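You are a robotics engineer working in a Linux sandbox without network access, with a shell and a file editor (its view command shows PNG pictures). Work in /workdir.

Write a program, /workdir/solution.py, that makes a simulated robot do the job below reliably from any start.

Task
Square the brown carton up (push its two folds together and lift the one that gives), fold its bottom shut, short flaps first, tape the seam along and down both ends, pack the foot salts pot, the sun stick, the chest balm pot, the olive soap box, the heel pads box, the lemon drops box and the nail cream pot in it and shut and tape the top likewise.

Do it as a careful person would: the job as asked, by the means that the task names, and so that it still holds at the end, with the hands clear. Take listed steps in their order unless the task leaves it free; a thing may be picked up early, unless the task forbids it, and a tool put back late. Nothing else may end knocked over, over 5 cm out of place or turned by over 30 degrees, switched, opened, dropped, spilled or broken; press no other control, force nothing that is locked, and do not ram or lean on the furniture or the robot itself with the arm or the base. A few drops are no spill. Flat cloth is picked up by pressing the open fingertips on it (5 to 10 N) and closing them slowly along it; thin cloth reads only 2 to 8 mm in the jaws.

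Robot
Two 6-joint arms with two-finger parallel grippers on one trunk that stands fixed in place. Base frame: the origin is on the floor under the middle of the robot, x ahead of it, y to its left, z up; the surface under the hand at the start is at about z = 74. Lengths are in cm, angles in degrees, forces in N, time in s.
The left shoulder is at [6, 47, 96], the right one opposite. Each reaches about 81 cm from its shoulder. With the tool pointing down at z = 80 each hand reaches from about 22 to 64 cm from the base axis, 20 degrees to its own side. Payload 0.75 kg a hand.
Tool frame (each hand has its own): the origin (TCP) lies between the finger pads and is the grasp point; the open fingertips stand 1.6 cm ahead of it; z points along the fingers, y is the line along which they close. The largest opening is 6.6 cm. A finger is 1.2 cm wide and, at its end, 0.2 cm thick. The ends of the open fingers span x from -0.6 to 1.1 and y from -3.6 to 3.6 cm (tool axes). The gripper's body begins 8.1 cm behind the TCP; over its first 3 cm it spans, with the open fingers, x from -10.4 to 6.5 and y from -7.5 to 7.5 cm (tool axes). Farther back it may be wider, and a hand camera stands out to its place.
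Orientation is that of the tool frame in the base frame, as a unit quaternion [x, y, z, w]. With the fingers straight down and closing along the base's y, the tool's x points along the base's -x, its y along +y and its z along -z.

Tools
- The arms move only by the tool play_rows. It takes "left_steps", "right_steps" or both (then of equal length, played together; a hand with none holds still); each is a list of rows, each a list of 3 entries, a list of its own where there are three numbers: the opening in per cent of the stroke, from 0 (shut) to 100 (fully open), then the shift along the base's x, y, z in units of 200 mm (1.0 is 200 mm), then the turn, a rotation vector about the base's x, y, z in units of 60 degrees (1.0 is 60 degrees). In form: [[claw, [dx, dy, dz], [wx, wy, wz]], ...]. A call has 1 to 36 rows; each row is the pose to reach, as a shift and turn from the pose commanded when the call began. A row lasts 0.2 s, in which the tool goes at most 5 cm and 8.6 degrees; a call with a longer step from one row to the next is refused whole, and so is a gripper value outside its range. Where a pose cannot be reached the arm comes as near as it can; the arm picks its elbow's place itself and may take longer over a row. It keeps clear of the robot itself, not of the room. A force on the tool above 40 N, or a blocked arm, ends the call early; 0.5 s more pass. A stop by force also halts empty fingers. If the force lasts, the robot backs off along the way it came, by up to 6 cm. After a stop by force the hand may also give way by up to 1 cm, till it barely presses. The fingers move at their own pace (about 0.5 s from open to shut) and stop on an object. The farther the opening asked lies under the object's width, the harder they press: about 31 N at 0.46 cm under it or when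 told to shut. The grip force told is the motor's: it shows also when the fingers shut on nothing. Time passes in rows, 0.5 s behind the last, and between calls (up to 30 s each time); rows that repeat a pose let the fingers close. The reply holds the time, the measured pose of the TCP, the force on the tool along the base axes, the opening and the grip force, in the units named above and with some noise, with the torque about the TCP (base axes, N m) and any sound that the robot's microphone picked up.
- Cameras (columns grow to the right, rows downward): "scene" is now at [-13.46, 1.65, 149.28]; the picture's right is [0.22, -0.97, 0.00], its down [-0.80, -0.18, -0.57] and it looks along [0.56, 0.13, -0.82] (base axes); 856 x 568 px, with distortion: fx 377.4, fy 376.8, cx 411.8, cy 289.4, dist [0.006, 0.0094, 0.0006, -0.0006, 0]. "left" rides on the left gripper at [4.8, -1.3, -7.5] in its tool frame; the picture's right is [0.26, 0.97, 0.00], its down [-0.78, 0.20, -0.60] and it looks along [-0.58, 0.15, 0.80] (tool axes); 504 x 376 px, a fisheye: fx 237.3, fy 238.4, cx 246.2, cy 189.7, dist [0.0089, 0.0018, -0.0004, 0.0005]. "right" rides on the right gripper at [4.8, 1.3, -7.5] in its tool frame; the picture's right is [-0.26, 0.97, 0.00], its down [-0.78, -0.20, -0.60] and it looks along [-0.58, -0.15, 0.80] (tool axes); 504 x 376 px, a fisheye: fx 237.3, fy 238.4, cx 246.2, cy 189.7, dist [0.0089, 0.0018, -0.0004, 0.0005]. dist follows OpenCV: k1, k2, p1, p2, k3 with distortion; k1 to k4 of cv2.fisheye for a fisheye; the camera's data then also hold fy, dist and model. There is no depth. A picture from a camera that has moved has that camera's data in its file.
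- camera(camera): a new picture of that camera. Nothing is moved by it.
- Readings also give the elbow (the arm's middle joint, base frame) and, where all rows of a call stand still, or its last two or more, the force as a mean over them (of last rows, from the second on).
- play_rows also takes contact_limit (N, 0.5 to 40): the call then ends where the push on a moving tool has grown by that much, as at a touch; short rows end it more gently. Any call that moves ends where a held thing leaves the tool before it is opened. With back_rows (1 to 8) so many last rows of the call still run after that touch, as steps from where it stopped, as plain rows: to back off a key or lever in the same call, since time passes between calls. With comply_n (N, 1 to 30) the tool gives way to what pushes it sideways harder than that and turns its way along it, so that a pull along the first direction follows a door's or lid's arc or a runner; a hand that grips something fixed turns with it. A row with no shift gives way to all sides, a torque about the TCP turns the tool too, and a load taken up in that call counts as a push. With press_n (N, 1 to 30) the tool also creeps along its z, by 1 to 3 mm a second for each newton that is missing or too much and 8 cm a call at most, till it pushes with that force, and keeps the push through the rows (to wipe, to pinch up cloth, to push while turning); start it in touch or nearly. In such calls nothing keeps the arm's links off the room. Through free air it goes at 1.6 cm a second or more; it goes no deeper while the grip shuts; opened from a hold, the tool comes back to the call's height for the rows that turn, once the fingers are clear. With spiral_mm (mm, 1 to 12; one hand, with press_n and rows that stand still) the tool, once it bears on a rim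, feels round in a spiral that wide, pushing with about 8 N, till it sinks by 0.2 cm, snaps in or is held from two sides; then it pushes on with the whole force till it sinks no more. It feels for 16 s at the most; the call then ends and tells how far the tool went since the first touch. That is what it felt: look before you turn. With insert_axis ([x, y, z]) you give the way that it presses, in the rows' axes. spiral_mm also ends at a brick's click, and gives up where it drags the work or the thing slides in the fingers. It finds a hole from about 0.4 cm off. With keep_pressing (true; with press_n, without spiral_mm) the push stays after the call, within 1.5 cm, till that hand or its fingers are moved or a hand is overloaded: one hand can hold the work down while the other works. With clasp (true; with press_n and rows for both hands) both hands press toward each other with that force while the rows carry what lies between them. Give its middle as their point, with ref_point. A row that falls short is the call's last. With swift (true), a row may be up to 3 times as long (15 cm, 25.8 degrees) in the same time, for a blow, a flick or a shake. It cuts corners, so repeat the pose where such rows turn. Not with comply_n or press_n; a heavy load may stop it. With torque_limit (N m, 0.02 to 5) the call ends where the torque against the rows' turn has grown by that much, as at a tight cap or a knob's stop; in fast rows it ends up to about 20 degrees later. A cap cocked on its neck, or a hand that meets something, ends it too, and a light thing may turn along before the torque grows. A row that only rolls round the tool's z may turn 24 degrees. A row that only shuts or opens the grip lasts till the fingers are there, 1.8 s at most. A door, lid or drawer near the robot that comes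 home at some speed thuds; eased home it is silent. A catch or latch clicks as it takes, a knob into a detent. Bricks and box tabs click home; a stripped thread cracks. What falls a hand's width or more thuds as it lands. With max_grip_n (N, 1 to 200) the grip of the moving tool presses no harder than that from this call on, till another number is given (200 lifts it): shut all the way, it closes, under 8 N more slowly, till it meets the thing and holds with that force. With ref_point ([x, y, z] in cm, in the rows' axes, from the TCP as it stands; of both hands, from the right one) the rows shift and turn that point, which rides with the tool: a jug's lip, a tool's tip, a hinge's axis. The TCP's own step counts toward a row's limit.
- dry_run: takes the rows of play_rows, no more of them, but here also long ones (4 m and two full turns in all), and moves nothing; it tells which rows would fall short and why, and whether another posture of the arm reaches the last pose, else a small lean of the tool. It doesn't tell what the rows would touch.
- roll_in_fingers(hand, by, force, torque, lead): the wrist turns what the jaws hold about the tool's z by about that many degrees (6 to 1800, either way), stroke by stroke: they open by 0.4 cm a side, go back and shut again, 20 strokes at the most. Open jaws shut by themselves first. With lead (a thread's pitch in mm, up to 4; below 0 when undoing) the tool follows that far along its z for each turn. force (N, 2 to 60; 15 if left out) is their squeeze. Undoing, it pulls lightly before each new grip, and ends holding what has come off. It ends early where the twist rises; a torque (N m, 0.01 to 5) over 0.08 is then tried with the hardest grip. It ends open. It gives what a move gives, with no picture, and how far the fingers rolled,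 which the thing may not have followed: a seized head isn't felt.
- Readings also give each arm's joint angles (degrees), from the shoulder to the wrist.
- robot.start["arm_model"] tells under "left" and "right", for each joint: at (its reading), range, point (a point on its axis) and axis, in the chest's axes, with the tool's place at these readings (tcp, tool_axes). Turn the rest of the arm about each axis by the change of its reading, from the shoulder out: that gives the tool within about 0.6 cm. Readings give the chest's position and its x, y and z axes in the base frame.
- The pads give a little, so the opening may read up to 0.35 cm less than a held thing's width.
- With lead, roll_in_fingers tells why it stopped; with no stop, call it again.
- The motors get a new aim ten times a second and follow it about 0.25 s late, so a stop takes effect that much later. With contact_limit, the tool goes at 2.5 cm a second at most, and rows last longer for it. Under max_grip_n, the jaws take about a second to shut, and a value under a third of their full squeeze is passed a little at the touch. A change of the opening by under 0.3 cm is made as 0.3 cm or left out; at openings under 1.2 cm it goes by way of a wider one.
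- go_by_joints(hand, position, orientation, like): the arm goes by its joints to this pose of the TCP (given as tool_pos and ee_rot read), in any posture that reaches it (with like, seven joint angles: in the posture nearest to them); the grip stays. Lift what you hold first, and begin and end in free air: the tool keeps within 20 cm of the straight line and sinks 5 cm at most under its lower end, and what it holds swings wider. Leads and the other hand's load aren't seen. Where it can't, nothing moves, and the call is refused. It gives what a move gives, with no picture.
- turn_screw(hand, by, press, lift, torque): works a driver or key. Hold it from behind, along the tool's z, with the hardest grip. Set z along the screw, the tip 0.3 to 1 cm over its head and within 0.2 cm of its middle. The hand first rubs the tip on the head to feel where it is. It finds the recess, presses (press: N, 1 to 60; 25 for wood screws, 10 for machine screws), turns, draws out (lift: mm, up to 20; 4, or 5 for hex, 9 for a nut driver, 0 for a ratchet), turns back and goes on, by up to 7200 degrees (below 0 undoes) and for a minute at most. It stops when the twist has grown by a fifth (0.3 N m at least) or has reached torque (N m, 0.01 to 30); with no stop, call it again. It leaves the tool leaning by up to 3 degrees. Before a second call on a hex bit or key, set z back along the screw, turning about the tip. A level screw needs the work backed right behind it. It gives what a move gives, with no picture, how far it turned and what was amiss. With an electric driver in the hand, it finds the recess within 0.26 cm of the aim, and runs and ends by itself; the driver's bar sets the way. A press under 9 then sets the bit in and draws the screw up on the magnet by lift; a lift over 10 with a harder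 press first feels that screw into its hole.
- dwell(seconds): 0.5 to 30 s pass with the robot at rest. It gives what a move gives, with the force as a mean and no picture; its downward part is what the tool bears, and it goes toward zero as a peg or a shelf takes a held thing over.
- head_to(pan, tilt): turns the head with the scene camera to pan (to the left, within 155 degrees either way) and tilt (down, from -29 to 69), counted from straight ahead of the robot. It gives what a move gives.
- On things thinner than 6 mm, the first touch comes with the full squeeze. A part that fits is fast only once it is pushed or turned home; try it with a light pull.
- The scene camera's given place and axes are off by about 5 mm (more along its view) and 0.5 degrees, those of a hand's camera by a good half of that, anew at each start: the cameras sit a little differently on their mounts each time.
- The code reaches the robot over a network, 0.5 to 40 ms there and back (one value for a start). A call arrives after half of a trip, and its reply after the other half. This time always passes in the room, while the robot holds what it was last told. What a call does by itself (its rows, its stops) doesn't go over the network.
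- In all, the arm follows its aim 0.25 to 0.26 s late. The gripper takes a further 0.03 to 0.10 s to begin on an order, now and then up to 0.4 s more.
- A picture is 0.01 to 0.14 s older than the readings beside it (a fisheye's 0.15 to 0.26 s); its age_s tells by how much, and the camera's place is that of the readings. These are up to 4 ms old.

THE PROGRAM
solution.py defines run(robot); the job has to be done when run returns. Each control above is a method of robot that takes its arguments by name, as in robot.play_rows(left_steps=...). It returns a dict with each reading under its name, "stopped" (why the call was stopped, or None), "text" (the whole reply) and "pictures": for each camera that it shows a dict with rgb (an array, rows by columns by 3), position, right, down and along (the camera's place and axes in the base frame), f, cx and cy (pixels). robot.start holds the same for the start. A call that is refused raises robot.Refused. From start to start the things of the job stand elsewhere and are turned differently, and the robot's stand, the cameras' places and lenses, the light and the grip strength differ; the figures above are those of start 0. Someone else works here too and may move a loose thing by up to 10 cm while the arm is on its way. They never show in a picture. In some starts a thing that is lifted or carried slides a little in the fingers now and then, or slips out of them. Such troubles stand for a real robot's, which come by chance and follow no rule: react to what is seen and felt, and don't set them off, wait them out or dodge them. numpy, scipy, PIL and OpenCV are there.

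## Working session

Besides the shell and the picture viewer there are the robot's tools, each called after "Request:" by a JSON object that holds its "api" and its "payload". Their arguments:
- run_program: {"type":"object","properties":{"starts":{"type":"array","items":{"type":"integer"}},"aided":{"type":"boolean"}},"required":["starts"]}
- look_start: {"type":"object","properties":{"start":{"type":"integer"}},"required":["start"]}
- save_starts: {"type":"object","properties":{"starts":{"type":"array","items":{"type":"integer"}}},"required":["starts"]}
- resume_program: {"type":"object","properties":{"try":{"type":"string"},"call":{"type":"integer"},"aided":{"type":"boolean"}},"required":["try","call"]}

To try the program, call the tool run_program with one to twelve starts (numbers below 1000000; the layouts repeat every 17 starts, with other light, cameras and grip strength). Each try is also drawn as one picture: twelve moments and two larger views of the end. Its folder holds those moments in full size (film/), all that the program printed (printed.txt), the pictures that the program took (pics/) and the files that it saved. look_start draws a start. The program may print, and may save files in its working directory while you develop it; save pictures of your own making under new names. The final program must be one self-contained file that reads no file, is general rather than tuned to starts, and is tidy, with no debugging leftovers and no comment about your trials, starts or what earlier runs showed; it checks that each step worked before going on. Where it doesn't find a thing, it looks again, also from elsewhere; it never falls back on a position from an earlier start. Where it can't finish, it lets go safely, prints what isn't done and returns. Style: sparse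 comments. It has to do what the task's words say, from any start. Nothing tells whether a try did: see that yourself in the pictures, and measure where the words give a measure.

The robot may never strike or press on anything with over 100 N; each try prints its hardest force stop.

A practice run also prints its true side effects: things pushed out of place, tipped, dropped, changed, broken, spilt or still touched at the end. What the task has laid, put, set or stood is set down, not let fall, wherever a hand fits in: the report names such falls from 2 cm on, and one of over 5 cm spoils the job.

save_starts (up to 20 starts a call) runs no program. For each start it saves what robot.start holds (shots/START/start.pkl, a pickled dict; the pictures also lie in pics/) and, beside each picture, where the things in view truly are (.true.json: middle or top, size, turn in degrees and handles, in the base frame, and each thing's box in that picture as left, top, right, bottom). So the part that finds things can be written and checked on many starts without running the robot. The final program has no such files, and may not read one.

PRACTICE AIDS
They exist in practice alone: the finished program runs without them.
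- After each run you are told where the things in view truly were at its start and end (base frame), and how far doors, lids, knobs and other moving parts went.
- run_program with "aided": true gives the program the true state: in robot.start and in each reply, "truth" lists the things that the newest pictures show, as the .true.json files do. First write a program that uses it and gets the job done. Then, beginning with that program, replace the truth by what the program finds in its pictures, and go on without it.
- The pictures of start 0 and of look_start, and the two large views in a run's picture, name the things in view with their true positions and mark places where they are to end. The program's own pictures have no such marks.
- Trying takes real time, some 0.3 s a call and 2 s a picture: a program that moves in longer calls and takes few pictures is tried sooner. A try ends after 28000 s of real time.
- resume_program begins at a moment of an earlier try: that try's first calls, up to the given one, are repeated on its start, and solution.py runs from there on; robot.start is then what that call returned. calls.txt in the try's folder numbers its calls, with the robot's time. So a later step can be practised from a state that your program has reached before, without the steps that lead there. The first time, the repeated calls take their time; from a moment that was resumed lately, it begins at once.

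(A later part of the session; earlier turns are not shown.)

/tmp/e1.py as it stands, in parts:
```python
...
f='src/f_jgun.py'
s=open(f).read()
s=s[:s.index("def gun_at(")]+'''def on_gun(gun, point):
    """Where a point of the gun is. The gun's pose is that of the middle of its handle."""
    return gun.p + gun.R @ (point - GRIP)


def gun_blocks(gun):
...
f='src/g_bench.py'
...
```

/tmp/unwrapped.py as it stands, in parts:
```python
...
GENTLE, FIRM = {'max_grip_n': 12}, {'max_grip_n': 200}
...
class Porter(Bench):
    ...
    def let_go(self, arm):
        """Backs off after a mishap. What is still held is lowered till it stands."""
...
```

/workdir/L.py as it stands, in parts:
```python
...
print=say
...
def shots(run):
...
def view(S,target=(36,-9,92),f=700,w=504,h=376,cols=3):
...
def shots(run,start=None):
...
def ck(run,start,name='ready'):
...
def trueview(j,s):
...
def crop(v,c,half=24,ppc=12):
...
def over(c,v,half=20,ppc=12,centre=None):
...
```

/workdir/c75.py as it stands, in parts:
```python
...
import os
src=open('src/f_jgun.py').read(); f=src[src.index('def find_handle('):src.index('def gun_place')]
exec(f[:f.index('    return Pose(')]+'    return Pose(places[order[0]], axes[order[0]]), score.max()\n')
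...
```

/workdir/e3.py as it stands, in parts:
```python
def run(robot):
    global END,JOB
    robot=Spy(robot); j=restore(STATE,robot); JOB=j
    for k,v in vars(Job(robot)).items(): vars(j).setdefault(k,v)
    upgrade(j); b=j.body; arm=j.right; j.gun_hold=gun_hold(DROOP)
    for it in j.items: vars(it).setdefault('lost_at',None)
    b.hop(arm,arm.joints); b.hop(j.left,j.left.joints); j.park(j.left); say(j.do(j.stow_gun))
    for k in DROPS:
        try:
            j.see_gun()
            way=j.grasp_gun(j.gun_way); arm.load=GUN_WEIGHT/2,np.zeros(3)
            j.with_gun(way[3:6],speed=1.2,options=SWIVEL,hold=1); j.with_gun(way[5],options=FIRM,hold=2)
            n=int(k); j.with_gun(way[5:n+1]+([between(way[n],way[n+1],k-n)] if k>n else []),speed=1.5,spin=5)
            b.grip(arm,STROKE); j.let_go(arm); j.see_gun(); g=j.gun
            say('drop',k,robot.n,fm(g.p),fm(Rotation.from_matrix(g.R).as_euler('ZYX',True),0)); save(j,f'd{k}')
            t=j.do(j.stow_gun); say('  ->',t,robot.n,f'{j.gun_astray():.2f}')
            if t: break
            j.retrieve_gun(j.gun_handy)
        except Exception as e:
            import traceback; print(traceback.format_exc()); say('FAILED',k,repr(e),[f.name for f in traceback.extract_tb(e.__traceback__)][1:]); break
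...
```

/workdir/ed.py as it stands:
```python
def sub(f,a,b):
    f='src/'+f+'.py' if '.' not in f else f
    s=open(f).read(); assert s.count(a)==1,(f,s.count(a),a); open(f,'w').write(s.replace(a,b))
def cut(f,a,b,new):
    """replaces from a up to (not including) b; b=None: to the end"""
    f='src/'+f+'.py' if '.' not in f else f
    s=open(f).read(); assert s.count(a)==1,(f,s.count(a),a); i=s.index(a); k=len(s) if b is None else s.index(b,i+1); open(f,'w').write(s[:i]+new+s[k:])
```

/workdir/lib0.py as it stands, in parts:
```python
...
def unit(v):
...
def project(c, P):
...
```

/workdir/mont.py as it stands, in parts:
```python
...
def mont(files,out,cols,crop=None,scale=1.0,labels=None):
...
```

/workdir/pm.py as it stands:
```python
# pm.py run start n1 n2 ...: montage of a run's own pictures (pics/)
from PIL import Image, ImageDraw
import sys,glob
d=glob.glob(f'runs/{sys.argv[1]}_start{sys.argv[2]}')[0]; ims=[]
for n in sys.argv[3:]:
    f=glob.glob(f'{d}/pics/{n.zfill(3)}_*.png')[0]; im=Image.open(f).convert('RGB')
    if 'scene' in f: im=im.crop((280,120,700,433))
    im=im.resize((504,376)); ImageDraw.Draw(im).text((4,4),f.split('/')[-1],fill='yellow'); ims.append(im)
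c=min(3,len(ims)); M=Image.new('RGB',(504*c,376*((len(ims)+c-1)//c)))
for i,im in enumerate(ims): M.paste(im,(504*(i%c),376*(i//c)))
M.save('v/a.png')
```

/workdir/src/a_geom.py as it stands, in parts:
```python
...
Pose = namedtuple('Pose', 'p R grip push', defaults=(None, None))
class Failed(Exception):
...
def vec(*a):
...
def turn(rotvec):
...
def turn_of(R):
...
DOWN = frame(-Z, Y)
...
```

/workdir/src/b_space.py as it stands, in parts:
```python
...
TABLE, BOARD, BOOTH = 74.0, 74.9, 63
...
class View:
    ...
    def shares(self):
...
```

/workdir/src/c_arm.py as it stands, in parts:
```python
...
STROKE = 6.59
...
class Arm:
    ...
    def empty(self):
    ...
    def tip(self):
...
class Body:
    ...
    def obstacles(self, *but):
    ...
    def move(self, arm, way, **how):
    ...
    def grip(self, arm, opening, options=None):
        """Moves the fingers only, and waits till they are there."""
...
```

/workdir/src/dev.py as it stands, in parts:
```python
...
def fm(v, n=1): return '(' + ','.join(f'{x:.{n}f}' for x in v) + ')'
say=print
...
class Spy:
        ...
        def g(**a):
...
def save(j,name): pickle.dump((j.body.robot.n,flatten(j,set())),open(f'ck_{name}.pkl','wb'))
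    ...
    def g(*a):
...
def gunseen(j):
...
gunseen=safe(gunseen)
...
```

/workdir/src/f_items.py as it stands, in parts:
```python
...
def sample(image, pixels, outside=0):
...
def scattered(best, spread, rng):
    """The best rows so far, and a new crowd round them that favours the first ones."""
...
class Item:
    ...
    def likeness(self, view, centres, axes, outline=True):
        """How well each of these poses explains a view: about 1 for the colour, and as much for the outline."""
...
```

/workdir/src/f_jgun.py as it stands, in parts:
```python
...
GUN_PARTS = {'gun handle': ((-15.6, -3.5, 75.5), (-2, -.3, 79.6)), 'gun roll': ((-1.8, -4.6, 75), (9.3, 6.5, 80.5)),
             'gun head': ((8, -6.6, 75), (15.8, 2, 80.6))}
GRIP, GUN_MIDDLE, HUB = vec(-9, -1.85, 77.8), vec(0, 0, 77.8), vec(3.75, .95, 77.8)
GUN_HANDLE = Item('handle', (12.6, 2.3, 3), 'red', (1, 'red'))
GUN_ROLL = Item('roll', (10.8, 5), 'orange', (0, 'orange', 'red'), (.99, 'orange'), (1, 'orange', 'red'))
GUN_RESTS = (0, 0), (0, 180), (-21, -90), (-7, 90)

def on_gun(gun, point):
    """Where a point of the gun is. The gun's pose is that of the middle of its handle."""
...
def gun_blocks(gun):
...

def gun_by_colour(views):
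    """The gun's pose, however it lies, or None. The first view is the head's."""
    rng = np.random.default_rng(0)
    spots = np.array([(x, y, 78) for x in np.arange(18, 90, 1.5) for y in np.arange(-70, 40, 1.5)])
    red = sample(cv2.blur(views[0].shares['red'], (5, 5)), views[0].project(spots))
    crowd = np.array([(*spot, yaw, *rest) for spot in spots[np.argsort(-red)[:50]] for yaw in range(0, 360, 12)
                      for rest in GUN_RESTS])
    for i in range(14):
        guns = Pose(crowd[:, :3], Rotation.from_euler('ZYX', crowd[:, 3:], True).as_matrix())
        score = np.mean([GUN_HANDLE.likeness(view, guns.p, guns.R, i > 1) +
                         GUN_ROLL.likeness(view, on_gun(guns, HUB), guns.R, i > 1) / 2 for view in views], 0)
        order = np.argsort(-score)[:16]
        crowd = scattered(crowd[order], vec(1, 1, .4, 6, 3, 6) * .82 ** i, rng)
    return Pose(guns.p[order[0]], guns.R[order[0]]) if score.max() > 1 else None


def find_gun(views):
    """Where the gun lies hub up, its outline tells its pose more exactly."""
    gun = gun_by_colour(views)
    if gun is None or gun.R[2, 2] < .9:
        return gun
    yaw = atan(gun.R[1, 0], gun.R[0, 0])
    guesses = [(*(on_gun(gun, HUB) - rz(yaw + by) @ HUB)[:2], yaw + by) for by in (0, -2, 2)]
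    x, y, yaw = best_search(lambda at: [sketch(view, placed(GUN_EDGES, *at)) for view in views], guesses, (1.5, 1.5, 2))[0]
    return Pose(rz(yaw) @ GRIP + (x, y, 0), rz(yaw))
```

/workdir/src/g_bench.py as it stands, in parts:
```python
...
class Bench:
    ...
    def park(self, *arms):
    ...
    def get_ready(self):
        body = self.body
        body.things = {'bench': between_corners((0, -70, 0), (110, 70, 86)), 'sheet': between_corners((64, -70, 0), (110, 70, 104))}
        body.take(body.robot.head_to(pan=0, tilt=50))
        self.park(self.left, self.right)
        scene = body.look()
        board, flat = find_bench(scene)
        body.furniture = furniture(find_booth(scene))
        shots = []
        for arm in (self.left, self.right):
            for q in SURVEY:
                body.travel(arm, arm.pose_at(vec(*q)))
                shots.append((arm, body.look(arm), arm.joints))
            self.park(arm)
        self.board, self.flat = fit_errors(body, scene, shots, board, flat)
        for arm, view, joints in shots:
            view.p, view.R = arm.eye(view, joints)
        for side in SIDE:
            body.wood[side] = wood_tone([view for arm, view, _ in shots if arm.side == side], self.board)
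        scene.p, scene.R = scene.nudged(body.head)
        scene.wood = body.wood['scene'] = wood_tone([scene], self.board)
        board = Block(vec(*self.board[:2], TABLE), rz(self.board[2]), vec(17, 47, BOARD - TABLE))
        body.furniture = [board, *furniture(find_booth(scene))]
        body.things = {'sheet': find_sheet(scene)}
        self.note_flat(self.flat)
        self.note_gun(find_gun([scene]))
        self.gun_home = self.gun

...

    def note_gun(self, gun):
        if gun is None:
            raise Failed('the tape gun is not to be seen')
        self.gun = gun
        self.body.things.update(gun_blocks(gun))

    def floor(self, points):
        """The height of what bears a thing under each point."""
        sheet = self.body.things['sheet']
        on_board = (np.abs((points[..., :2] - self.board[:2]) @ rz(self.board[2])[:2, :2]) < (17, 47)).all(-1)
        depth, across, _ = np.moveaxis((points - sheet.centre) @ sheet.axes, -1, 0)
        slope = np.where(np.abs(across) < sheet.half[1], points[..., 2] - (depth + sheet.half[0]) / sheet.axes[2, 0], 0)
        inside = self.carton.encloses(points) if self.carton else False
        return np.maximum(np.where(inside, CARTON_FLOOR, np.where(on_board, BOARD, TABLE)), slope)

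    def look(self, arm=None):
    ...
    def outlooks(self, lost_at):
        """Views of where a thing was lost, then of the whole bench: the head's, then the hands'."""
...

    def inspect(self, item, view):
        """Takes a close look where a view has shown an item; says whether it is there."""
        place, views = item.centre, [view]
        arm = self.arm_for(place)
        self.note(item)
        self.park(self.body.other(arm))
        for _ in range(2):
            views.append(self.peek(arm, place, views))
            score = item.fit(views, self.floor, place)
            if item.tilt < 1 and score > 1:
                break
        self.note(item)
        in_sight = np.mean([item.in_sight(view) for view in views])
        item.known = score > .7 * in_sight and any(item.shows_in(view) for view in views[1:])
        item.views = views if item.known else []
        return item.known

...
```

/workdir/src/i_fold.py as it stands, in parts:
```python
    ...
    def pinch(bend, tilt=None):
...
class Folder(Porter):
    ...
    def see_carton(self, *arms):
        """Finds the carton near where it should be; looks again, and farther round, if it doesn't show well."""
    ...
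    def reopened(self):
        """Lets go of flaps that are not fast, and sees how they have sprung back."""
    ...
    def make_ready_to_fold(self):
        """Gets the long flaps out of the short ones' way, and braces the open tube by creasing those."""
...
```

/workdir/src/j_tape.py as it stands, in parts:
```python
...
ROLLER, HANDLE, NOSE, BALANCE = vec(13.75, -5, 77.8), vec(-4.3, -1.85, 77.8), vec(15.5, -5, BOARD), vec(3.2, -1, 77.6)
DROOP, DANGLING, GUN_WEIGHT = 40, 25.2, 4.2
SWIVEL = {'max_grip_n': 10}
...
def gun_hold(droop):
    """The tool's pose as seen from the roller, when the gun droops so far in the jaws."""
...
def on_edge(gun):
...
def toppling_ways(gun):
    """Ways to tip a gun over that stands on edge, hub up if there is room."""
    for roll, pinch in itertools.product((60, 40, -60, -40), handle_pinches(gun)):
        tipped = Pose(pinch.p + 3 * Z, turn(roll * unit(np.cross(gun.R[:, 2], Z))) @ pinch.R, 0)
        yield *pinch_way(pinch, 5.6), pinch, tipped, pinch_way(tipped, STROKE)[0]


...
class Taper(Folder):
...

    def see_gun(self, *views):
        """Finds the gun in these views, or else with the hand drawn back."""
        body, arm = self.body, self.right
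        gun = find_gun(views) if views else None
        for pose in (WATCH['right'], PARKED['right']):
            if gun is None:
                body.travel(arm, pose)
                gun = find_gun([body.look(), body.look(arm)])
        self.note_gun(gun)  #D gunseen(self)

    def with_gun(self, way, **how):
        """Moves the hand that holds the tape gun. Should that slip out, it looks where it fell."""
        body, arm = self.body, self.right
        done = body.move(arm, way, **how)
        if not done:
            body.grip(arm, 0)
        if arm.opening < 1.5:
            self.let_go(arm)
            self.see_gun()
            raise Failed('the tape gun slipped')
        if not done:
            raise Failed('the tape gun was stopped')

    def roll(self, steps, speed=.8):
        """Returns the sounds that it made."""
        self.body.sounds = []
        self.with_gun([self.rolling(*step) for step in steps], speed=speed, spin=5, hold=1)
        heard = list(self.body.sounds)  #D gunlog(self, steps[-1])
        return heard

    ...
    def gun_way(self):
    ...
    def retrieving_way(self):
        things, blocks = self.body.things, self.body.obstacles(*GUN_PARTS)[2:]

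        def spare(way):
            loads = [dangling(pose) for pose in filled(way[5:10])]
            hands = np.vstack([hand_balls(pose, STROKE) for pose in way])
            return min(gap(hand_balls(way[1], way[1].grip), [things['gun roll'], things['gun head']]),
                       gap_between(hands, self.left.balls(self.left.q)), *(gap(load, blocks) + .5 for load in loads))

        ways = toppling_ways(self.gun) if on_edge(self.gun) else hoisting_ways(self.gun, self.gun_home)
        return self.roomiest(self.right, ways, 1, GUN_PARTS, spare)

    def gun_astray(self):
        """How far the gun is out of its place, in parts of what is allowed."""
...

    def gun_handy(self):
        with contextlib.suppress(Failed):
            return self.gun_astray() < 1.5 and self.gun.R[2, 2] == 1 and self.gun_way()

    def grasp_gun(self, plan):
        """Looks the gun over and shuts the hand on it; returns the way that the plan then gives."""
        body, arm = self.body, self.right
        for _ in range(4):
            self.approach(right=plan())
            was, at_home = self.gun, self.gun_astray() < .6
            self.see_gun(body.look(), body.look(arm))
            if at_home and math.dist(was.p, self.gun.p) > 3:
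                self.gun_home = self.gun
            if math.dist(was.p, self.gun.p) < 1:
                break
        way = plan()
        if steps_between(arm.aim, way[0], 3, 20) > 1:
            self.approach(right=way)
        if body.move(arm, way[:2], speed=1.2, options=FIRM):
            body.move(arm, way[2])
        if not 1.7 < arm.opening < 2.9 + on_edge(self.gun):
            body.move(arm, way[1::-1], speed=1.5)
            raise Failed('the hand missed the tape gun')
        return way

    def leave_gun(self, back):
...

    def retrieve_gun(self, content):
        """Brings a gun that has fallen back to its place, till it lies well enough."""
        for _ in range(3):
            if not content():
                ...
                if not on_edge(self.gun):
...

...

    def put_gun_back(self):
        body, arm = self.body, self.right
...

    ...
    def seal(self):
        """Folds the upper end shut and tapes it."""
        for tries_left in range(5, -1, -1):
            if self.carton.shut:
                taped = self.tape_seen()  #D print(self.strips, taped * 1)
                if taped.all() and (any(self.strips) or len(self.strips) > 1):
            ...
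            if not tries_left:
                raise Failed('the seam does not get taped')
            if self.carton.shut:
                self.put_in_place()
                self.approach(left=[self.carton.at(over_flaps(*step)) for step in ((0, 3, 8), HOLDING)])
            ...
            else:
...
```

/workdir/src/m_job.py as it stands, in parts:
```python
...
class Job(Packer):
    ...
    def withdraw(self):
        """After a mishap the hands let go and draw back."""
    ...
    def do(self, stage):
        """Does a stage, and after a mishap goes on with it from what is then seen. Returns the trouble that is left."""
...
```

```bash
cd /workdir && cat > ls2.py <<'EOF'
# ls2.py run start n: montage of the last n pictures
import sys,glob,os
d=glob.glob(f'runs/{sys.argv[1]}_start{sys.argv[2]}')[0]
F=sorted(glob.glob(d+'/pics/*.png'),key=lambda f:int(f.split('/')[-1].split('_')[0]))[-int(sys.argv[3]):]
os.system(f'python pm.py {sys.argv[1]} {sys.argv[2]} '+' '.join(f.split('/')[-1].split('_')[0] for f in F))
EOF
python ls2.py 134 10 4
```

```text
(no output)
```

View /workdir/v/a.png

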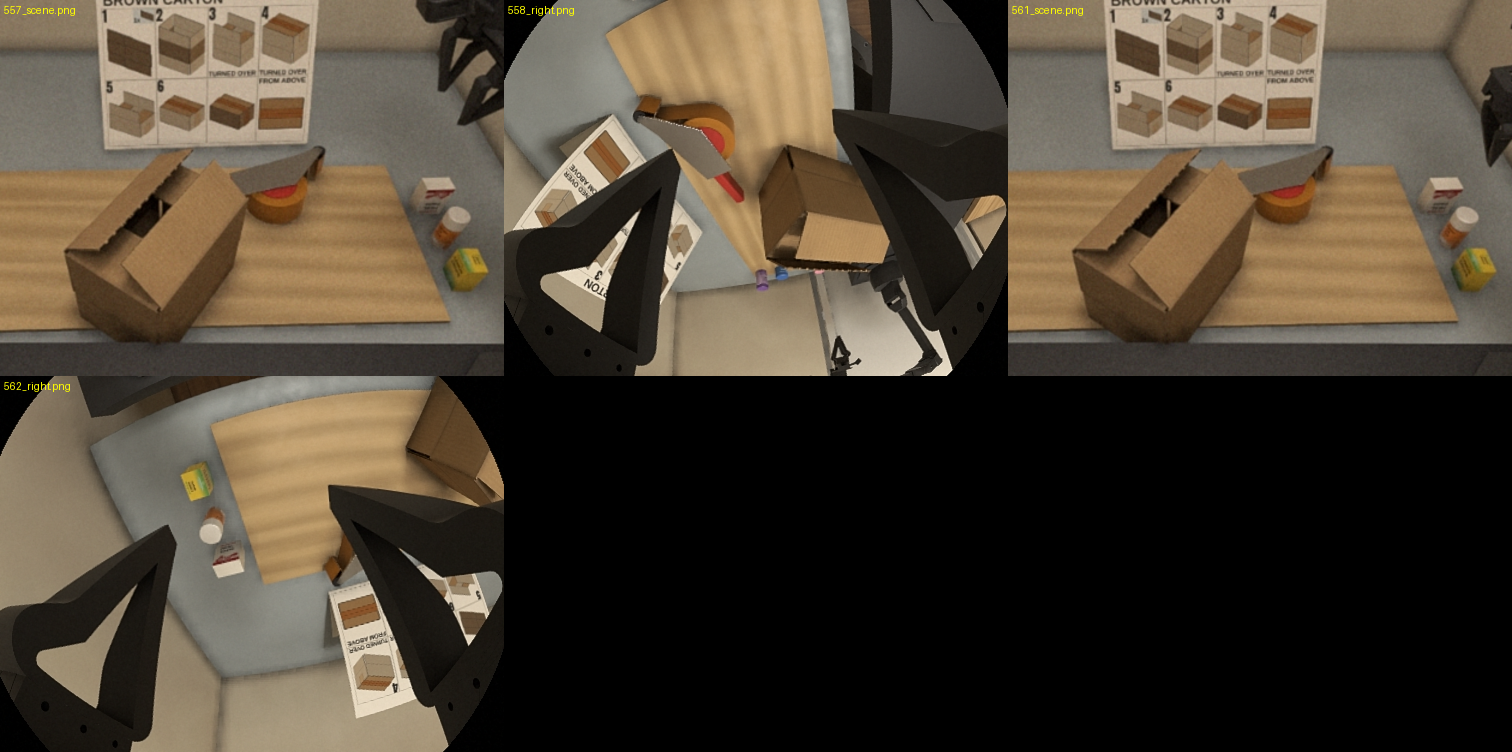

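```bash
cd /workdir && sed -n 1,150p src/f_items.py; sed -n 105,131p src/i_fold.py
```

```text
# ---------------------------------------------------------------- finding the goods

HUES = {'blue': [(-.65, -.75), (-.9, -.95), (-1.15, -1.1)], 'purple': [(-.03, -.7), (.1, -.9), (.28, -1.2)],
        'pink': [(.38, -.4), (.6, -.55), (.42, -.66)], 'green': [(-.36, .33), (-.55, .3)],
        'yellow': [(.05, .75), (-.05, 1.05), (.15, 1.1)], 'orange': [(.65, .65), (.5, .5), (.7, .85)],
        'red': [(.65, -.15), (1, -.05), (1.4, .1)], 'white': [(-.2, -.3)],
        'grey': [(-.39, -.45)], 'wood': [(0, 0), (.1, .03), (-.1, -.08), (.25, .18)]}
GAUDY = {'blue', 'purple', 'pink', 'green', 'yellow'}


def hue_maps(view, wood):
    """How far each pixel has each hue; wood is the board's own tone for this camera."""
    tone = view.tone - wood
    like = {name: np.max([np.exp(-((tone[..., 1] - a) ** 2 + (tone[..., 2] - b) ** 2) / .035) for a, b in hues], 0)
            for name, hues in HUES.items()}
    bright = np.clip((tone[..., 0] - .25) / .15, 0, 1)
    like['white'], like['grey'] = like['white'] + like['grey'] * bright, like['grey'] * (1 - bright)
    shaded = np.clip(-tone[..., 0] / .15, 0, 1) * np.clip((-.05 - tone[..., 1] - tone[..., 2]) / .08, 0, 1)
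    like['white'], like['wood'] = like['white'] + .6 * like['wood'] * shaded, like['wood'] * (1 - .6 * shaded)
    total = sum(like.values()) + 1e-3
    return {name: (share / total).astype(np.float32) for name, share in like.items()}


def wood_tone(views, board):
    spots = np.array([(x, y, BOARD) for x in range(-12, 17, 2) for y in range(-44, 45, 2) if abs(y) > 19])
    spots = spots @ rz(board[2]).T + (*board[:2], 0)
    return np.median(np.vstack([sample(view.tone, view.project(spots))[sample(view.clear, view.project(spots)) > 0]
                                for view in views]), 0)


def sample(image, pixels, outside=0):
    flat = pixels.reshape(-1, 2).astype(np.float32)
    grid = np.resize(flat, (len(flat) // 1000 + 1, 1000, 2))
    values = cv2.remap(image, grid, None, cv2.INTER_LINEAR, borderValue=(outside,) * 3)
    return values.reshape(-1, *image.shape[2:])[:len(flat)].reshape(*pixels.shape[:-1], *image.shape[2:])


def scattered(best, spread, rng):
    """The best rows so far, and a new crowd round them that favours the first ones."""
    return np.vstack([best, best[(len(best) * rng.random(150) ** 1.5).astype(int)] + rng.normal(0, spread, (150, 6))])


class Item:
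    """A pot or a box. It is painted in bands, each (up to this share of its height, its hues)."""

    def __init__(self, name, size, mark, *bands):
        self.name, self.mark, self.round = name, mark, len(size) == 2
        self.size = vec(size[0], *size[-2:])
        self.centre = self.axes = self.lost_at = None
        self.views, self.known = [], False
        angles = np.arange(12) * 30
        ring = np.column_stack([cos(angles), sin(angles)]) if self.round else vec((1, 1), (-1, 1), (-1, -1), (1, -1))
        n = len(ring)
        self.corners = np.vstack([np.column_stack([ring, np.full(n, z)]) for z in (-1, 1)]) * self.size / 2
        one, following = np.eye(2 * n), np.roll(np.arange(n), -1)
        low, high = one[:n], one[n:]
        across = (.5,) if self.round else (.12, .5, .88)
        ups = (.08, .25, .42, .58, .75, .92) if self.round else (.08, .3, .5, .7, .92)
        spots = [((1 - u) * ((1 - t) * low[i] + t * low[k]) + u * ((1 - t) * high[i] + t * high[k]), i, u)
                 for i, k in enumerate(following) for t in across for u in ups]
        spots += [(r * cap[i] + (1 - r) * cap.mean(0), n + u, u) for u, cap in enumerate((low, high))
                  for i in range(0, n, n // 4) for r in (.3, .8)]
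        self.spots, self.spot_face, heights = map(np.array, zip(*spots))
        self.spot_band = np.searchsorted([band[0] for band in bands], heights)
        self.hues = [band[1:] for band in bands]
        self.rims = np.array([(i, k, i, n) for i, k in enumerate(following)]
                             + [(n + i, n + k, i, n + 1) for i, k in enumerate(following)]
                             + [(k, n + k, i, k) for i, k in enumerate(following)])
        sides = np.cross(self.corners[following] - self.corners[:n], Z) * self.size[2]
        cap = self.size[0] * self.size[1] * (.75 if self.round else 1)
        self.faces = np.vstack([sides, -cap * Z, cap * Z])
        self.face_middles = np.vstack([(self.corners[:n] + self.corners[n + following]) / 2, np.outer((-.5, .5), self.size * Z)])

    @property
    def tilt(self):
        return math.degrees(math.acos(min(1, abs(self.axes[2, 2]))))

    def lose(self, near):
        self.views, self.known, self.lost_at = [], False, vec(*near[:2], 77)

    def block(self):
        return Block(self.centre, self.axes, self.size / 2 * ((.9, .9, 1) if self.round else 1))

    def held(self, tool, hold):
        """The item as it would be with the tool at that pose."""
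        moved = copy.copy(self)
        moved.axes = tool.R @ hold.R.T
        moved.centre, moved.views = tool.p - moved.axes @ hold.p, []
        return moved

    def likeness(self, view, centres, axes, outline=True):
        """How well each of these poses explains a view: about 1 for the colour, and as much for the outline."""
        pixels = view.project(centres[:, None] + self.corners @ axes.transpose(0, 2, 1))
        eye = np.einsum('hi,hij->hj', view.p - centres, axes)
        distance = np.linalg.norm(eye, axis=1)
        facing = ((eye[:, None] - self.face_middles) * self.faces).sum(2) / distance[:, None]
        area = facing.clip(0)[:, self.spot_face] / np.bincount(self.spot_face)[self.spot_face]
        at, painted = self.spots @ pixels, np.zeros(area.shape)
        for i, hues in enumerate(self.hues):
            painted[:, self.spot_band == i] = sample(view.hue(hues), at[:, self.spot_band == i], UNSEEN)
        nearness = distance.mean() / distance
        score = ((2 * painted - .9) * area).sum(1) * nearness ** 2 / (self.size[0] * self.size[2])
        if not outline:
            return score
        a, b = pixels[:, self.rims[:, 0]], pixels[:, self.rims[:, 1]]
        length = np.linalg.norm(b - a, axis=2) + 1e-6
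        nx, ny = np.moveaxis((b - a)[..., ::-1] * (1, -1) / length[..., None], -1, 0)[..., None]
        length = length * (facing[:, self.rims[:, 2]] * facing[:, self.rims[:, 3]] < 0)
        along = a[:, :, None] + (b - a)[:, :, None] * vec(.12, .38, .62, .88)[:, None]
        xx, xy, yy = np.moveaxis(sample(view.slopes, along), -1, 0)
        edge = np.sqrt((xx * nx * nx + 2 * xy * nx * ny + yy * ny * ny).clip(0))
        usual = 2 * (self.size[0] + self.size[2]) * view.focal[0] / distance.mean()
        return score + ((2 * edge / (edge + .07) - .5).mean(2) * length).sum(1) / usual

    def shows_in(self, view):
        return self.likeness(view, self.centre[None], self.axes[None])[0] > .5

    def shows_near(self, view):
        return copy.copy(self).adjust([view], vec(.3, .3, 0, 0, 0, 0), Pose(self.centre, np.eye(3))) > .5

    def in_sight(self, view):
        """The share of it that neither a hand nor the tape gun hides."""
        return sample(view.clear, view.project(self.centre + self.spots @ self.corners @ self.axes.T)).mean()

    def posed(self, x, floor):
        """Poses from rows of (x, y, spin, two tilts, lift), and how far either end is off the floor."""
        tilts = Rotation.from_rotvec(np.radians(x[:, 3:6] * (1, 1, 0)))
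        axes = (tilts * Rotation.from_euler('z', x[:, 2:3], True)).as_matrix()
        corners = self.corners @ axes.transpose(0, 2, 1) + x[:, None, :3] * (1, 1, 0)
        ends = (floor(corners) - corners[..., 2]).reshape(len(x), 2, -1).max(2)
        return np.column_stack([x[:, :2], ends.max(1) + x[:, 5]]), axes, np.ptp(ends, axis=1)

    def best_pose(self, views, floor, crowd, spread, rounds):
        rng = np.random.default_rng(0)
        for i in range(rounds):
            centres, axes, unborne = self.posed(crowd, floor)
            score = sum(self.likeness(view, centres, axes) for view in views) / len(views) - .2 * crowd[:, 5] ** 2
            if spread[3]:
                score -= .05 * unborne.clip(0, 3) + .05
            order = np.argsort(-score)[:16]
            best, top = crowd[order], score[order[0]]
            crowd = scattered(best, spread * .75 ** i, rng)
        return top, best[0]

    def fit(self, views, floor, near, within=2.5):
        """Takes the pose round a place that suits the views best, standing or toppled, and returns how well it does."""
        rng = np.random.default_rng(1)
        spin = 0 if self.round else 1
class Folder(Porter):
    def note_carton(self, carton):
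        self.carton = carton
        self.body.things['carton'] = carton.block()

    def watch(self, *arms):
        """Draws these hands back to where they overlook the carton; returns their views and the head's."""
        for arm in arms:
            self.body.travel(arm, WATCH[arm.side])
        return [self.look()] + [self.look(arm) for arm in arms]

    def see_carton(self, *arms):
        """Finds the carton near where it should be; looks again, and farther round, if it doesn't show well."""
        for within in (1, 2):
            views = self.watch(*arms or (self.left, self.right))
            carton, score = self.carton.found(views, within)  #D self.score = score
            if score > CONVINCING[carton.stance] * len(views) and carton.skew < 76:
                self.note_carton(carton)
                return views
        raise Failed('the carton is not to be made out')

    def both(self, way, **how):
        """Moves both hands; the way is a function of the arm."""
        return self.body.go(**{arm.side: way(arm) for arm in (self.left, self.right)}, **how)

    def follow(self, ways, part, **how):
        return self.body.go(**{side: way[part] for side, way in ways.items()}, **how)
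```

```bash
cd /workdir && cat > e1tmp.py <<'EOF'
from ed import *
f='src/f_jgun.py'
sub(f,"GUN_RESTS = (0, 0), (0, 180), (-21, -90), (-7, 90)","""
# The ways in which the gun can come to rest: its handle's height, its pitch and its roll.
GUN_RESTS = (77.8, 0, 0), (77.5, -12, 180), (78.5, -21, -90), (86, 38, -90), (81.5, -7, 90)""")
cut(f,"def gun_by_colour(","def find_gun(",'''def gun_by_colour(views):
    """The gun's pose, however it lies, or None."""
    rng, crowd = np.random.default_rng(0), []
    for z, *tilts in GUN_RESTS:
        spots = np.array([(x, y, z) for x in np.arange(18, 90, 1.5) for y in np.arange(-70, 40, 1.5)])
        red = sum(sample(cv2.blur(view.shares['red'] * view.clear, (5, 5)), view.project(spots)) for view in views)
        crowd += [(*spot, yaw, *tilts) for spot in spots[np.argsort(-red)[:50]] for yaw in range(0, 360, 12)]
    crowd = np.array(crowd)
    for i in range(14):
        guns = Pose(crowd[:, :3], Rotation.from_euler('ZYX', crowd[:, 3:], True).as_matrix())
        scores = np.array([GUN_HANDLE.likeness(view, guns.p, guns.R, i > 1).clip(0) +
                           GUN_ROLL.likeness(view, on_gun(guns, HUB), guns.R, i > 1).clip(0) / 2 for view in views])
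        order = np.argsort(-scores.sum(0))[:16]
        crowd = scattered(crowd[order], vec(1, 1, .4, 6, 3, 6) * .82 ** i, rng)
    #D print('gun scores', scores[:, order[0]], crowd[0])
    return Pose(guns.p[order[0]], guns.R[order[0]]) if scores[:, order[0]].max() > 1.4 else None


''')
EOF
python e1tmp.py && rm e1tmp.py && cat > c79.py <<'EOF'
from L import *
import sys
j=ck(131,10,'d7'); ims=[]
def V(s):
    v=trueview(j,s); v.wood=j.body.wood[s[2]]; return v
def show(v,g,c):
    im,to=crop(v,c,half=20,ppc=9)
    if g:
      for it,p in ((GUN_HANDLE,g.p),(GUN_ROLL,on_gun(g,HUB))):
        px=to(v.project(p+it.corners@g.R.T))
        for a,b,*_ in it.rims: cv2.line(im,tuple(px[a].astype(int).tolist()),tuple(px[b].astype(int).tolist()),(0,255,0),1,cv2.LINE_AA)
    return Image.fromarray(im)
for a in sys.argv[1:]:
    run,ns=a.split(':'); S={s[0]:s for s in shots(run,10)}; ss=[S[int(n)] for n in ns.split(',')]; views=[V(s) for s in ss]
    t=time.time(); g=gun_by_colour(views); T=[x for s in ss for x in s[4] or [] if x['name']=='red tape gun']
    print(a,g and fm(on_gun(g,GRIP-.75*X)),T and (T[0]['handles'],T[0]['centre'],T[0]['yaw'],T[0]['tilt']),round(time.time()-t,1))
    ims+=[show(v,g,on_gun(g,GUN_MIDDLE) if g else vec(50,-35,78)) for v in views]
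mont(ims,'v/a.png',4)
EOF
python - <<'EOF'
from L import *
for r in (131,134): print(r,[(s[0],s[2][0]) for s in shots(r,10)])
EOF
```

```text
131 [(442, 's'), (443, 'r'), (448, 's'), (449, 'r'), (460, 's'), (461, 'r'), (462, 's'), (463, 'r'), (468, 's'), (469, 'r'), (479, 's'), (480, 'r'), (494, 's'), (495, 'l'), (496, 'r'), (497, 's'), (498, 'r'), (503, 's'), (504, 'r'), (516, 's'), (517, 'r'), (520, 's'), (521, 'r'), (535, 's'), (536, 'l'), (537, 'r'), (538, 's'), (539, 'r'), (542, 's'), (543, 'r'), (556, 's'), (557, 'l'), (558, 'r'), (559, 's'), (560, 'r'), (563, 's'), (564, 'r')]
134 [(468, 's'), (469, 'r'), (473, 's'), (474, 'r'), (483, 's'), (484, 'r'), (487, 's'), (488, 'r'), (493, 's'), (494, 'r'), (505, 's'), (506, 'r'), (509, 's'), (510, 'r')]
```

```bash
cd /workdir && python c79.py 131:516,517 131:520,521 134:505,506 134:509,510 131:448,449 131:468,469
```

```text
gun scores [0.36 1.79] [ 51.92 -42.94  87.31 283.29  43.67 -88.78]
131:516,517 (51.8,-42.4,87.8) ([[49.1, -43.2, 90.8]], [50.8, -47.8, 82.7], -70.0, 90) 0.5
gun scores [0.57 1.96] [  53.16  -43.53   88.09  261.82   37.62 -109.15]
131:520,521 (53.2,-42.9,88.6) ([[49.1, -43.2, 90.8]], [50.8, -47.8, 82.7], -70.0, 90) 0.4
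gun scores [0.84 1.19] [ 50.51  -8.12  77.71 278.28  -9.83 207.28]
134:505,506 None ([[49.6, -8.4, 77.0]], [49.8, -17.9, 77.6], -78.0, 176) 0.4
gun scores [0.86 0.  ] [ 53.43 -31.05  85.18  88.94  34.36 -61.1 ]
134:509,510 None [] 0.4
gun scores [2.99 1.51] [ 32.56 -38.92  78.    -2.24   1.21   4.94]
131:448,449 (31.8,-38.9,78.0) ([[31.2, -39.2, 77.8]], [40.6, -37.9, 77.8], -2.0, 0) 0.4
gun scores [2.12 2.51] [ 27.52 -31.68  77.66 336.59  -3.16  -8.07]
131:468,469 (26.8,-31.4,77.6) ([[25.9, -31.4, 77.8]], [35.1, -33.7, 77.8], -24.0, 0) 0.4
```

View /workdir/v/a.png

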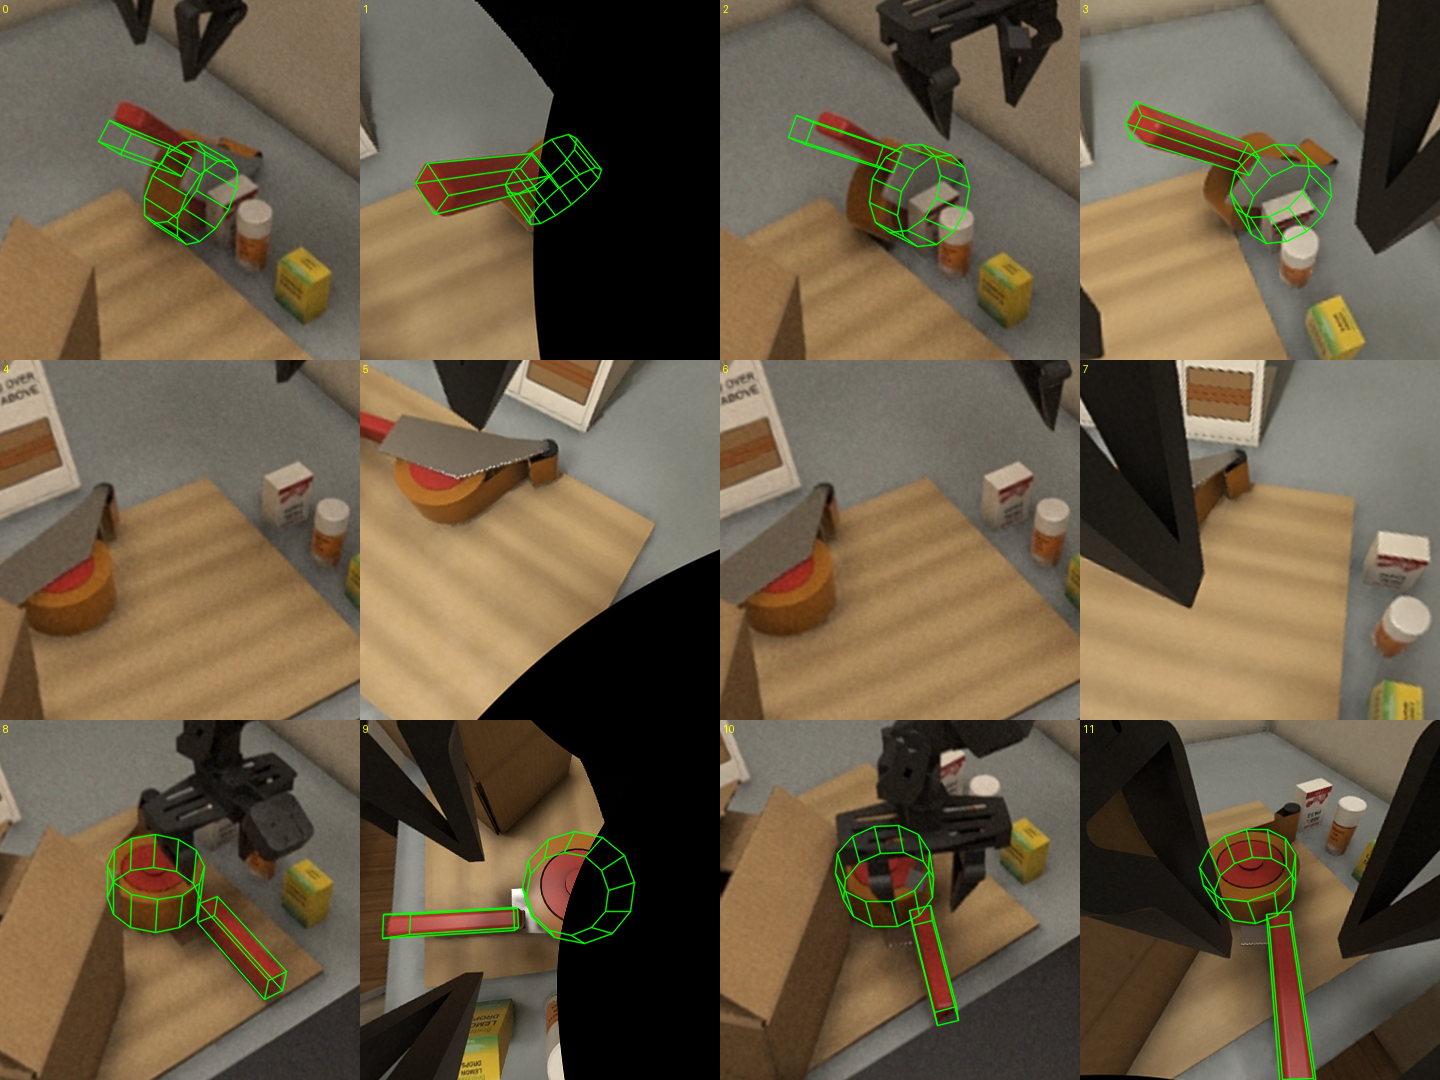

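```bash
cd /workdir && cat > e1tmp.py <<'EOF'
from ed import *
f='src/f_jgun.py'
sub(f,"(77.5, -12, 180), (78.5, -21, -90), (86, 38, -90)","(77.2, -4, 180), (78.5, -21, -90), (90, 50, -90)")
sub(f,"(0, 'orange', 'red'), (.99","(0, 'orange', 'red', 'grey'), (.99")
sub(f,"""'gun head': ((8, -6.6, 75), (15.8, 2, 80.6))}""","""'gun head': ((8, -6.6, 75), (15.8, 2, 80.6)), 'gun plate': ((-6.3, -4.6, 75), (8, 1.5, 75.4))}""")
sub(f,".max() > 1.4",".max() > 1.3")
f='src/g_bench.py'
sub(f,"""        self.note_gun(find_gun([scene]))
""","""        self.seek_gun()
""")
cut(f,"    def note_gun(","    def floor(",'''    def note_gun(self, gun):
        self.gun = gun
        for name in GUN_PARTS:
            self.body.things.pop(name, None)
        if gun:
            self.body.things.update(gun_blocks(gun))  #D gunseen(self)

''')
sub(f,"    def inspect(",'''    def seek_gun(self):
        views = []
        for view in self.outlooks(None):
            views.append(view)
            self.note_gun(find_gun(views))
            if self.gun:
                return
        raise Failed('the tape gun is not to be found')

    def inspect(''')
f='src/j_tape.py'
cut(f,"    def see_gun(","    def roll(",'''    def see_gun(self):
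        self.note_gun(find_gun([self.body.look(), self.body.look(self.right)]))
        return self.gun

    def with_gun(self, way, **how):
        """Moves the hand that holds the tape gun."""
        body, arm = self.body, self.right
        done = body.move(arm, way, **how)
        if not done:
            body.grip(arm, 0)
        if arm.opening < 1.5:
            arm.empty()
            self.note_gun(None)
            raise Failed('the tape gun slipped')
        if not done:
            raise Failed('the tape gun was stopped')

''')
sub(f,"""            self.see_gun(body.look(), body.look(arm))
            if at_home""","""            if not self.see_gun():
                raise Failed('the tape gun is not where it was')
            if at_home""")
sub(f,"self.see_gun(body.look(), body.look(arm))","self.see_gun()")
cut(f,"    def retrieve_gun(","    def put_gun_back(",'''    def retrieve_gun(self):
        """Takes a gun that has fallen back to its place; one that stands on edge is only tipped over."""
        arm = self.right
        way = self.grasp_gun(self.retrieving_way)[3:]  #D print('way', *[fm(p.p) for p in way[:7]], fm(turn_of(way[0].R @ DOWN.T)))
        arm.span, arm.holds = arm.opening, vec((0, 0, 0, 3))
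        if not on_edge(self.gun):
            self.with_gun(way[:6], speed=1.2, spin=5, options=SWIVEL)
            way = way[5:]
        self.with_gun(way[:-1], speed=1, spin=4, hold=1, options=FIRM)
        self.leave_gun(way[-1])

    def stow_gun(self):
        for tries_left in (3, 2, 1, 0):
            if not self.gun:
                self.seek_gun()
            if self.gun_astray() < .8:
                return
            if tries_left:
                self.retrieve_gun()
        raise Failed('the tape gun does not lie in its place')

    def take_gun(self):
        arm, self.gun_hold = self.right, gun_hold(DROOP)
        try:
            self.gun_way()
        except Failed:
            self.retrieve_gun()
            self.stow_gun()
        way = self.grasp_gun(self.gun_way)
        arm.load = GUN_WEIGHT / 2, np.zeros(3)
        self.with_gun(way[3:6], speed=1.2, options=SWIVEL, hold=1)
        self.with_gun(way[5], options=FIRM, hold=2)
        self.with_gun(way[6:8], speed=1.2, spin=5)
        arm.load = GUN_WEIGHT, (BALANCE - HANDLE) @ self.gun_hold.R
        self.with_gun(way[8:], speed=2, spin=6)

''')
cut(f,"    def gun_handy(","    def grasp_gun(","")
sub(f,"self.gun, self.gun_astray() < .6","self.gun, self.gun_astray() < .8")
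sub(f,'''        for tries_left in range(5, -1, -1):
            if self.carton.shut:
                taped''','''        for tries_left in range(5, -1, -1):
            if self.carton.shut:
                taped''')
sub(f,"""                raise Failed('the seam does not get taped')
""","""                raise Failed('the seam does not get taped')
            self.stow_gun()
""")
sub(f,"""        tipped = Pose(pinch.p + 3 * Z, turn(roll * unit(np.cross(gun.R[:, 2], Z))) @ pinch.R, 0)
""","""        tip, height = turn(roll * unit(np.cross(gun.R[:, 2], Z))), pinch.p[2] - BOARD
        tipped = Pose(pinch.p + height * tip[:, 2] + (3 - height) * Z, tip @ pinch.R, 0)
""")
sub(f,"""        things, blocks = self.body.things, self.body.obstacles(*GUN_PARTS)[2:]
""","""        parts, blocks = list(gun_blocks(self.gun).values())[1:], self.body.obstacles(*GUN_PARTS)[2:]
""")
sub(f,"[things['gun roll'], things['gun head']]","parts")
sub('e3.py',"""            j.see_gun()
""","")
sub('e3.py',"""b.grip(arm,STROKE); j.let_go(arm); j.see_gun(); g=j.gun""","""b.grip(arm,STROKE); arm.empty(); j.note_gun(None); j.withdraw(); j.see_carton(); save(j,f'e{k}'); j.seek_gun(); g=j.gun""")
sub('e3.py',"""            j.retrieve_gun(j.gun_handy)
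""","""            if j.carton.shut: j.reopened()
            j.make_ready_to_fold(); j.park(j.left)
""")
EOF
python e1tmp.py && rm e1tmp.py && python c79.py 131:516 131:520,521 134:505,506 134:509,510 134:505 131:448,449; grep -n "def make_ready_to_fold" -A22 src/i_fold.py; grep -n "def reopened" -B8 -A10 src/i_fold.py; grep -n "def found" -A25 src/f_shell.py; grep -n "def put_in_place" -A25 src/i_fold.py
```

```text
gun scores [2.07] [ 51.19 -43.66  89.79 287.23  48.4  -86.25]
131:516 (51.0,-43.2,90.3) ([[49.1, -43.2, 90.8]], [50.8, -47.8, 82.7], -70.0, 90) 0.3
gun scores [2.05 1.85] [ 51.15 -43.38  90.11 287.56  48.39 -89.69]
131:520,521 (51.0,-42.9,90.7) ([[49.1, -43.2, 90.8]], [50.8, -47.8, 82.7], -70.0, 90) 0.4
gun scores [0.56 1.42] [ 50.79  -8.72  76.68 281.86   4.3  190.38]
134:505,506 (50.6,-8.0,76.7) ([[49.6, -8.4, 77.0]], [49.8, -17.9, 77.6], -78.0, 176) 0.4
gun scores [0.71 0.46] [ 40.61 -51.16  76.31 193.22   0.4  206.28]
134:509,510 None [] 0.4
gun scores [0.74] [ 59.31 -31.2   77.43 143.08  -1.12 179.86]
134:505 None ([[49.6, -8.4, 77.0]], [49.8, -17.9, 77.6], -78.0, 176) 0.2
gun scores [2.99 1.58] [ 32.58 -38.94  77.83  -2.41  -0.09   3.91]
131:448,449 (31.8,-38.9,77.8) ([[31.2, -39.2, 77.8]], [40.6, -37.9, 77.8], -2.0, 0) 0.4
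381:    def make_ready_to_fold(self):
382-        """Gets the long flaps out of the short ones' way, and braces the open tube by creasing those."""
383-        self.put_in_place(roughly=True)
384-        if self.carton.flaps[[LEFT, RIGHT]].min() > DOWN_ALREADY and self.carton.flaps[[FAR, NEAR]].max() > 12:
385-            return
386-        self.set_long_flaps(4, -1.7 if self.carton.flaps[[LEFT, RIGHT]].min() < 12 else -15, 14)
387-        for flap in (LEFT, RIGHT) * 3 * (self.carton.stance == 'bottom up'):
388-            if self.carton.flaps[flap] < 12 and not self.twist(flap, 22):
389-                self.set_long_flaps(7, 3, 14)
390-        if self.carton.stance == 'bottom up' and self.carton.flaps[[LEFT, RIGHT]].min() < 12:
391-            raise Failed('the short flaps do not bend')
392-        self.put_in_place()
367-        return latched and self.press_shut()
368-
369-    def lift_off(self):
370-        """Draws the left hand away, if it lies on the long flaps."""
371-        x, y, z = (self.left.tip - self.carton.top) @ self.carton.R
372-        if math.hypot(x, y, z) < 9:
373-            self.hold_down((x, y, z + .5), (x + 1.5, y, max(z, 1) + 3), (14, 4, 12))
374-
375:    def reopened(self):
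376-        """Lets go of flaps that are not fast, and sees how they have sprung back."""
377-        self.lift_off()
378-        self.note_carton(self.carton.with_flaps((20, 45, 20, 45)))
379-        self.see_carton()
380-
381-    def make_ready_to_fold(self):
382-        """Gets the long flaps out of the short ones' way, and braces the open tube by creasing those."""
383-        self.put_in_place(roughly=True)
384-        if self.carton.flaps[[LEFT, RIGHT]].min() > DOWN_ALREADY and self.carton.flaps[[FAR, NEAR]].max() > 12:
385-            return
133:    def found(self, views, within=1):
134-        """The carton as the views show it, if it is not far from this guess."""
135-        lying = self.stance == 'lying'
136-        loose = not lying and not self.shut
137-        spread = (2.5, 2.5, 6, 12 if lying else 4 * (self.stance != 'upright'), 0, 0, 0, 0)
138-        starts = [(0, 0, 0)] + [np.multiply(way, (5, 5, 14)) * within for way in itertools.product((-1, 0, 1), repeat=3)
139-                                if 0 < np.abs(way).sum() <= within]
140-        fits = [self.changed((*start, 0, 0, 0, 0, 0)).fitted(views, spread, range(4 * (not loose))) for start in starts]
141-        carton = max(fits, key=lambda fit: fit[1])[0]
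142-        if loose:
143-            carton = carton.with_flaps_found(views)
144-        return carton.fitted(views, (.6, .6, 2, spread[3] / 2) + (4 * loose,) * 4, reach=6)
145-
146-
147-@functools.cache
148-def outline(count):
149-    """The pieces of the edges of so many panels: how each is blended from its panel's corners, the panel, the kind."""
150-    corner, lines, panel = np.eye(4), [], []
151-    for i in range(count):
152-        across = 4 if i % 2 else 6
153-        sides = ((0, 1, across), (1, 2, 3), (2, 3, across)) if i // 4 == 1 else ((1, 2, 2), (2, 3, across), (3, 0, 2))
154-        lines += [(corner[a], corner[b], EITHER, n) for a, b, n in sides]
155-        panel += [i] * sum(n for _, _, n in sides)
156-    blend, kind = edges(lines)
157-    return blend, np.array(panel), kind
```

```bash
cd /workdir && python - <<'EOF'
from ed import *
sub('e3.py',"say(j.do(j.stow_gun))\n","say(j.do(j.stow_gun)); j.reopened(); j.park(j.left); save(j,'base')\n")
EOF
DRIVER=e3.py python mk2.py 131 10 d7
```

```text
resume 131_start10 461
```

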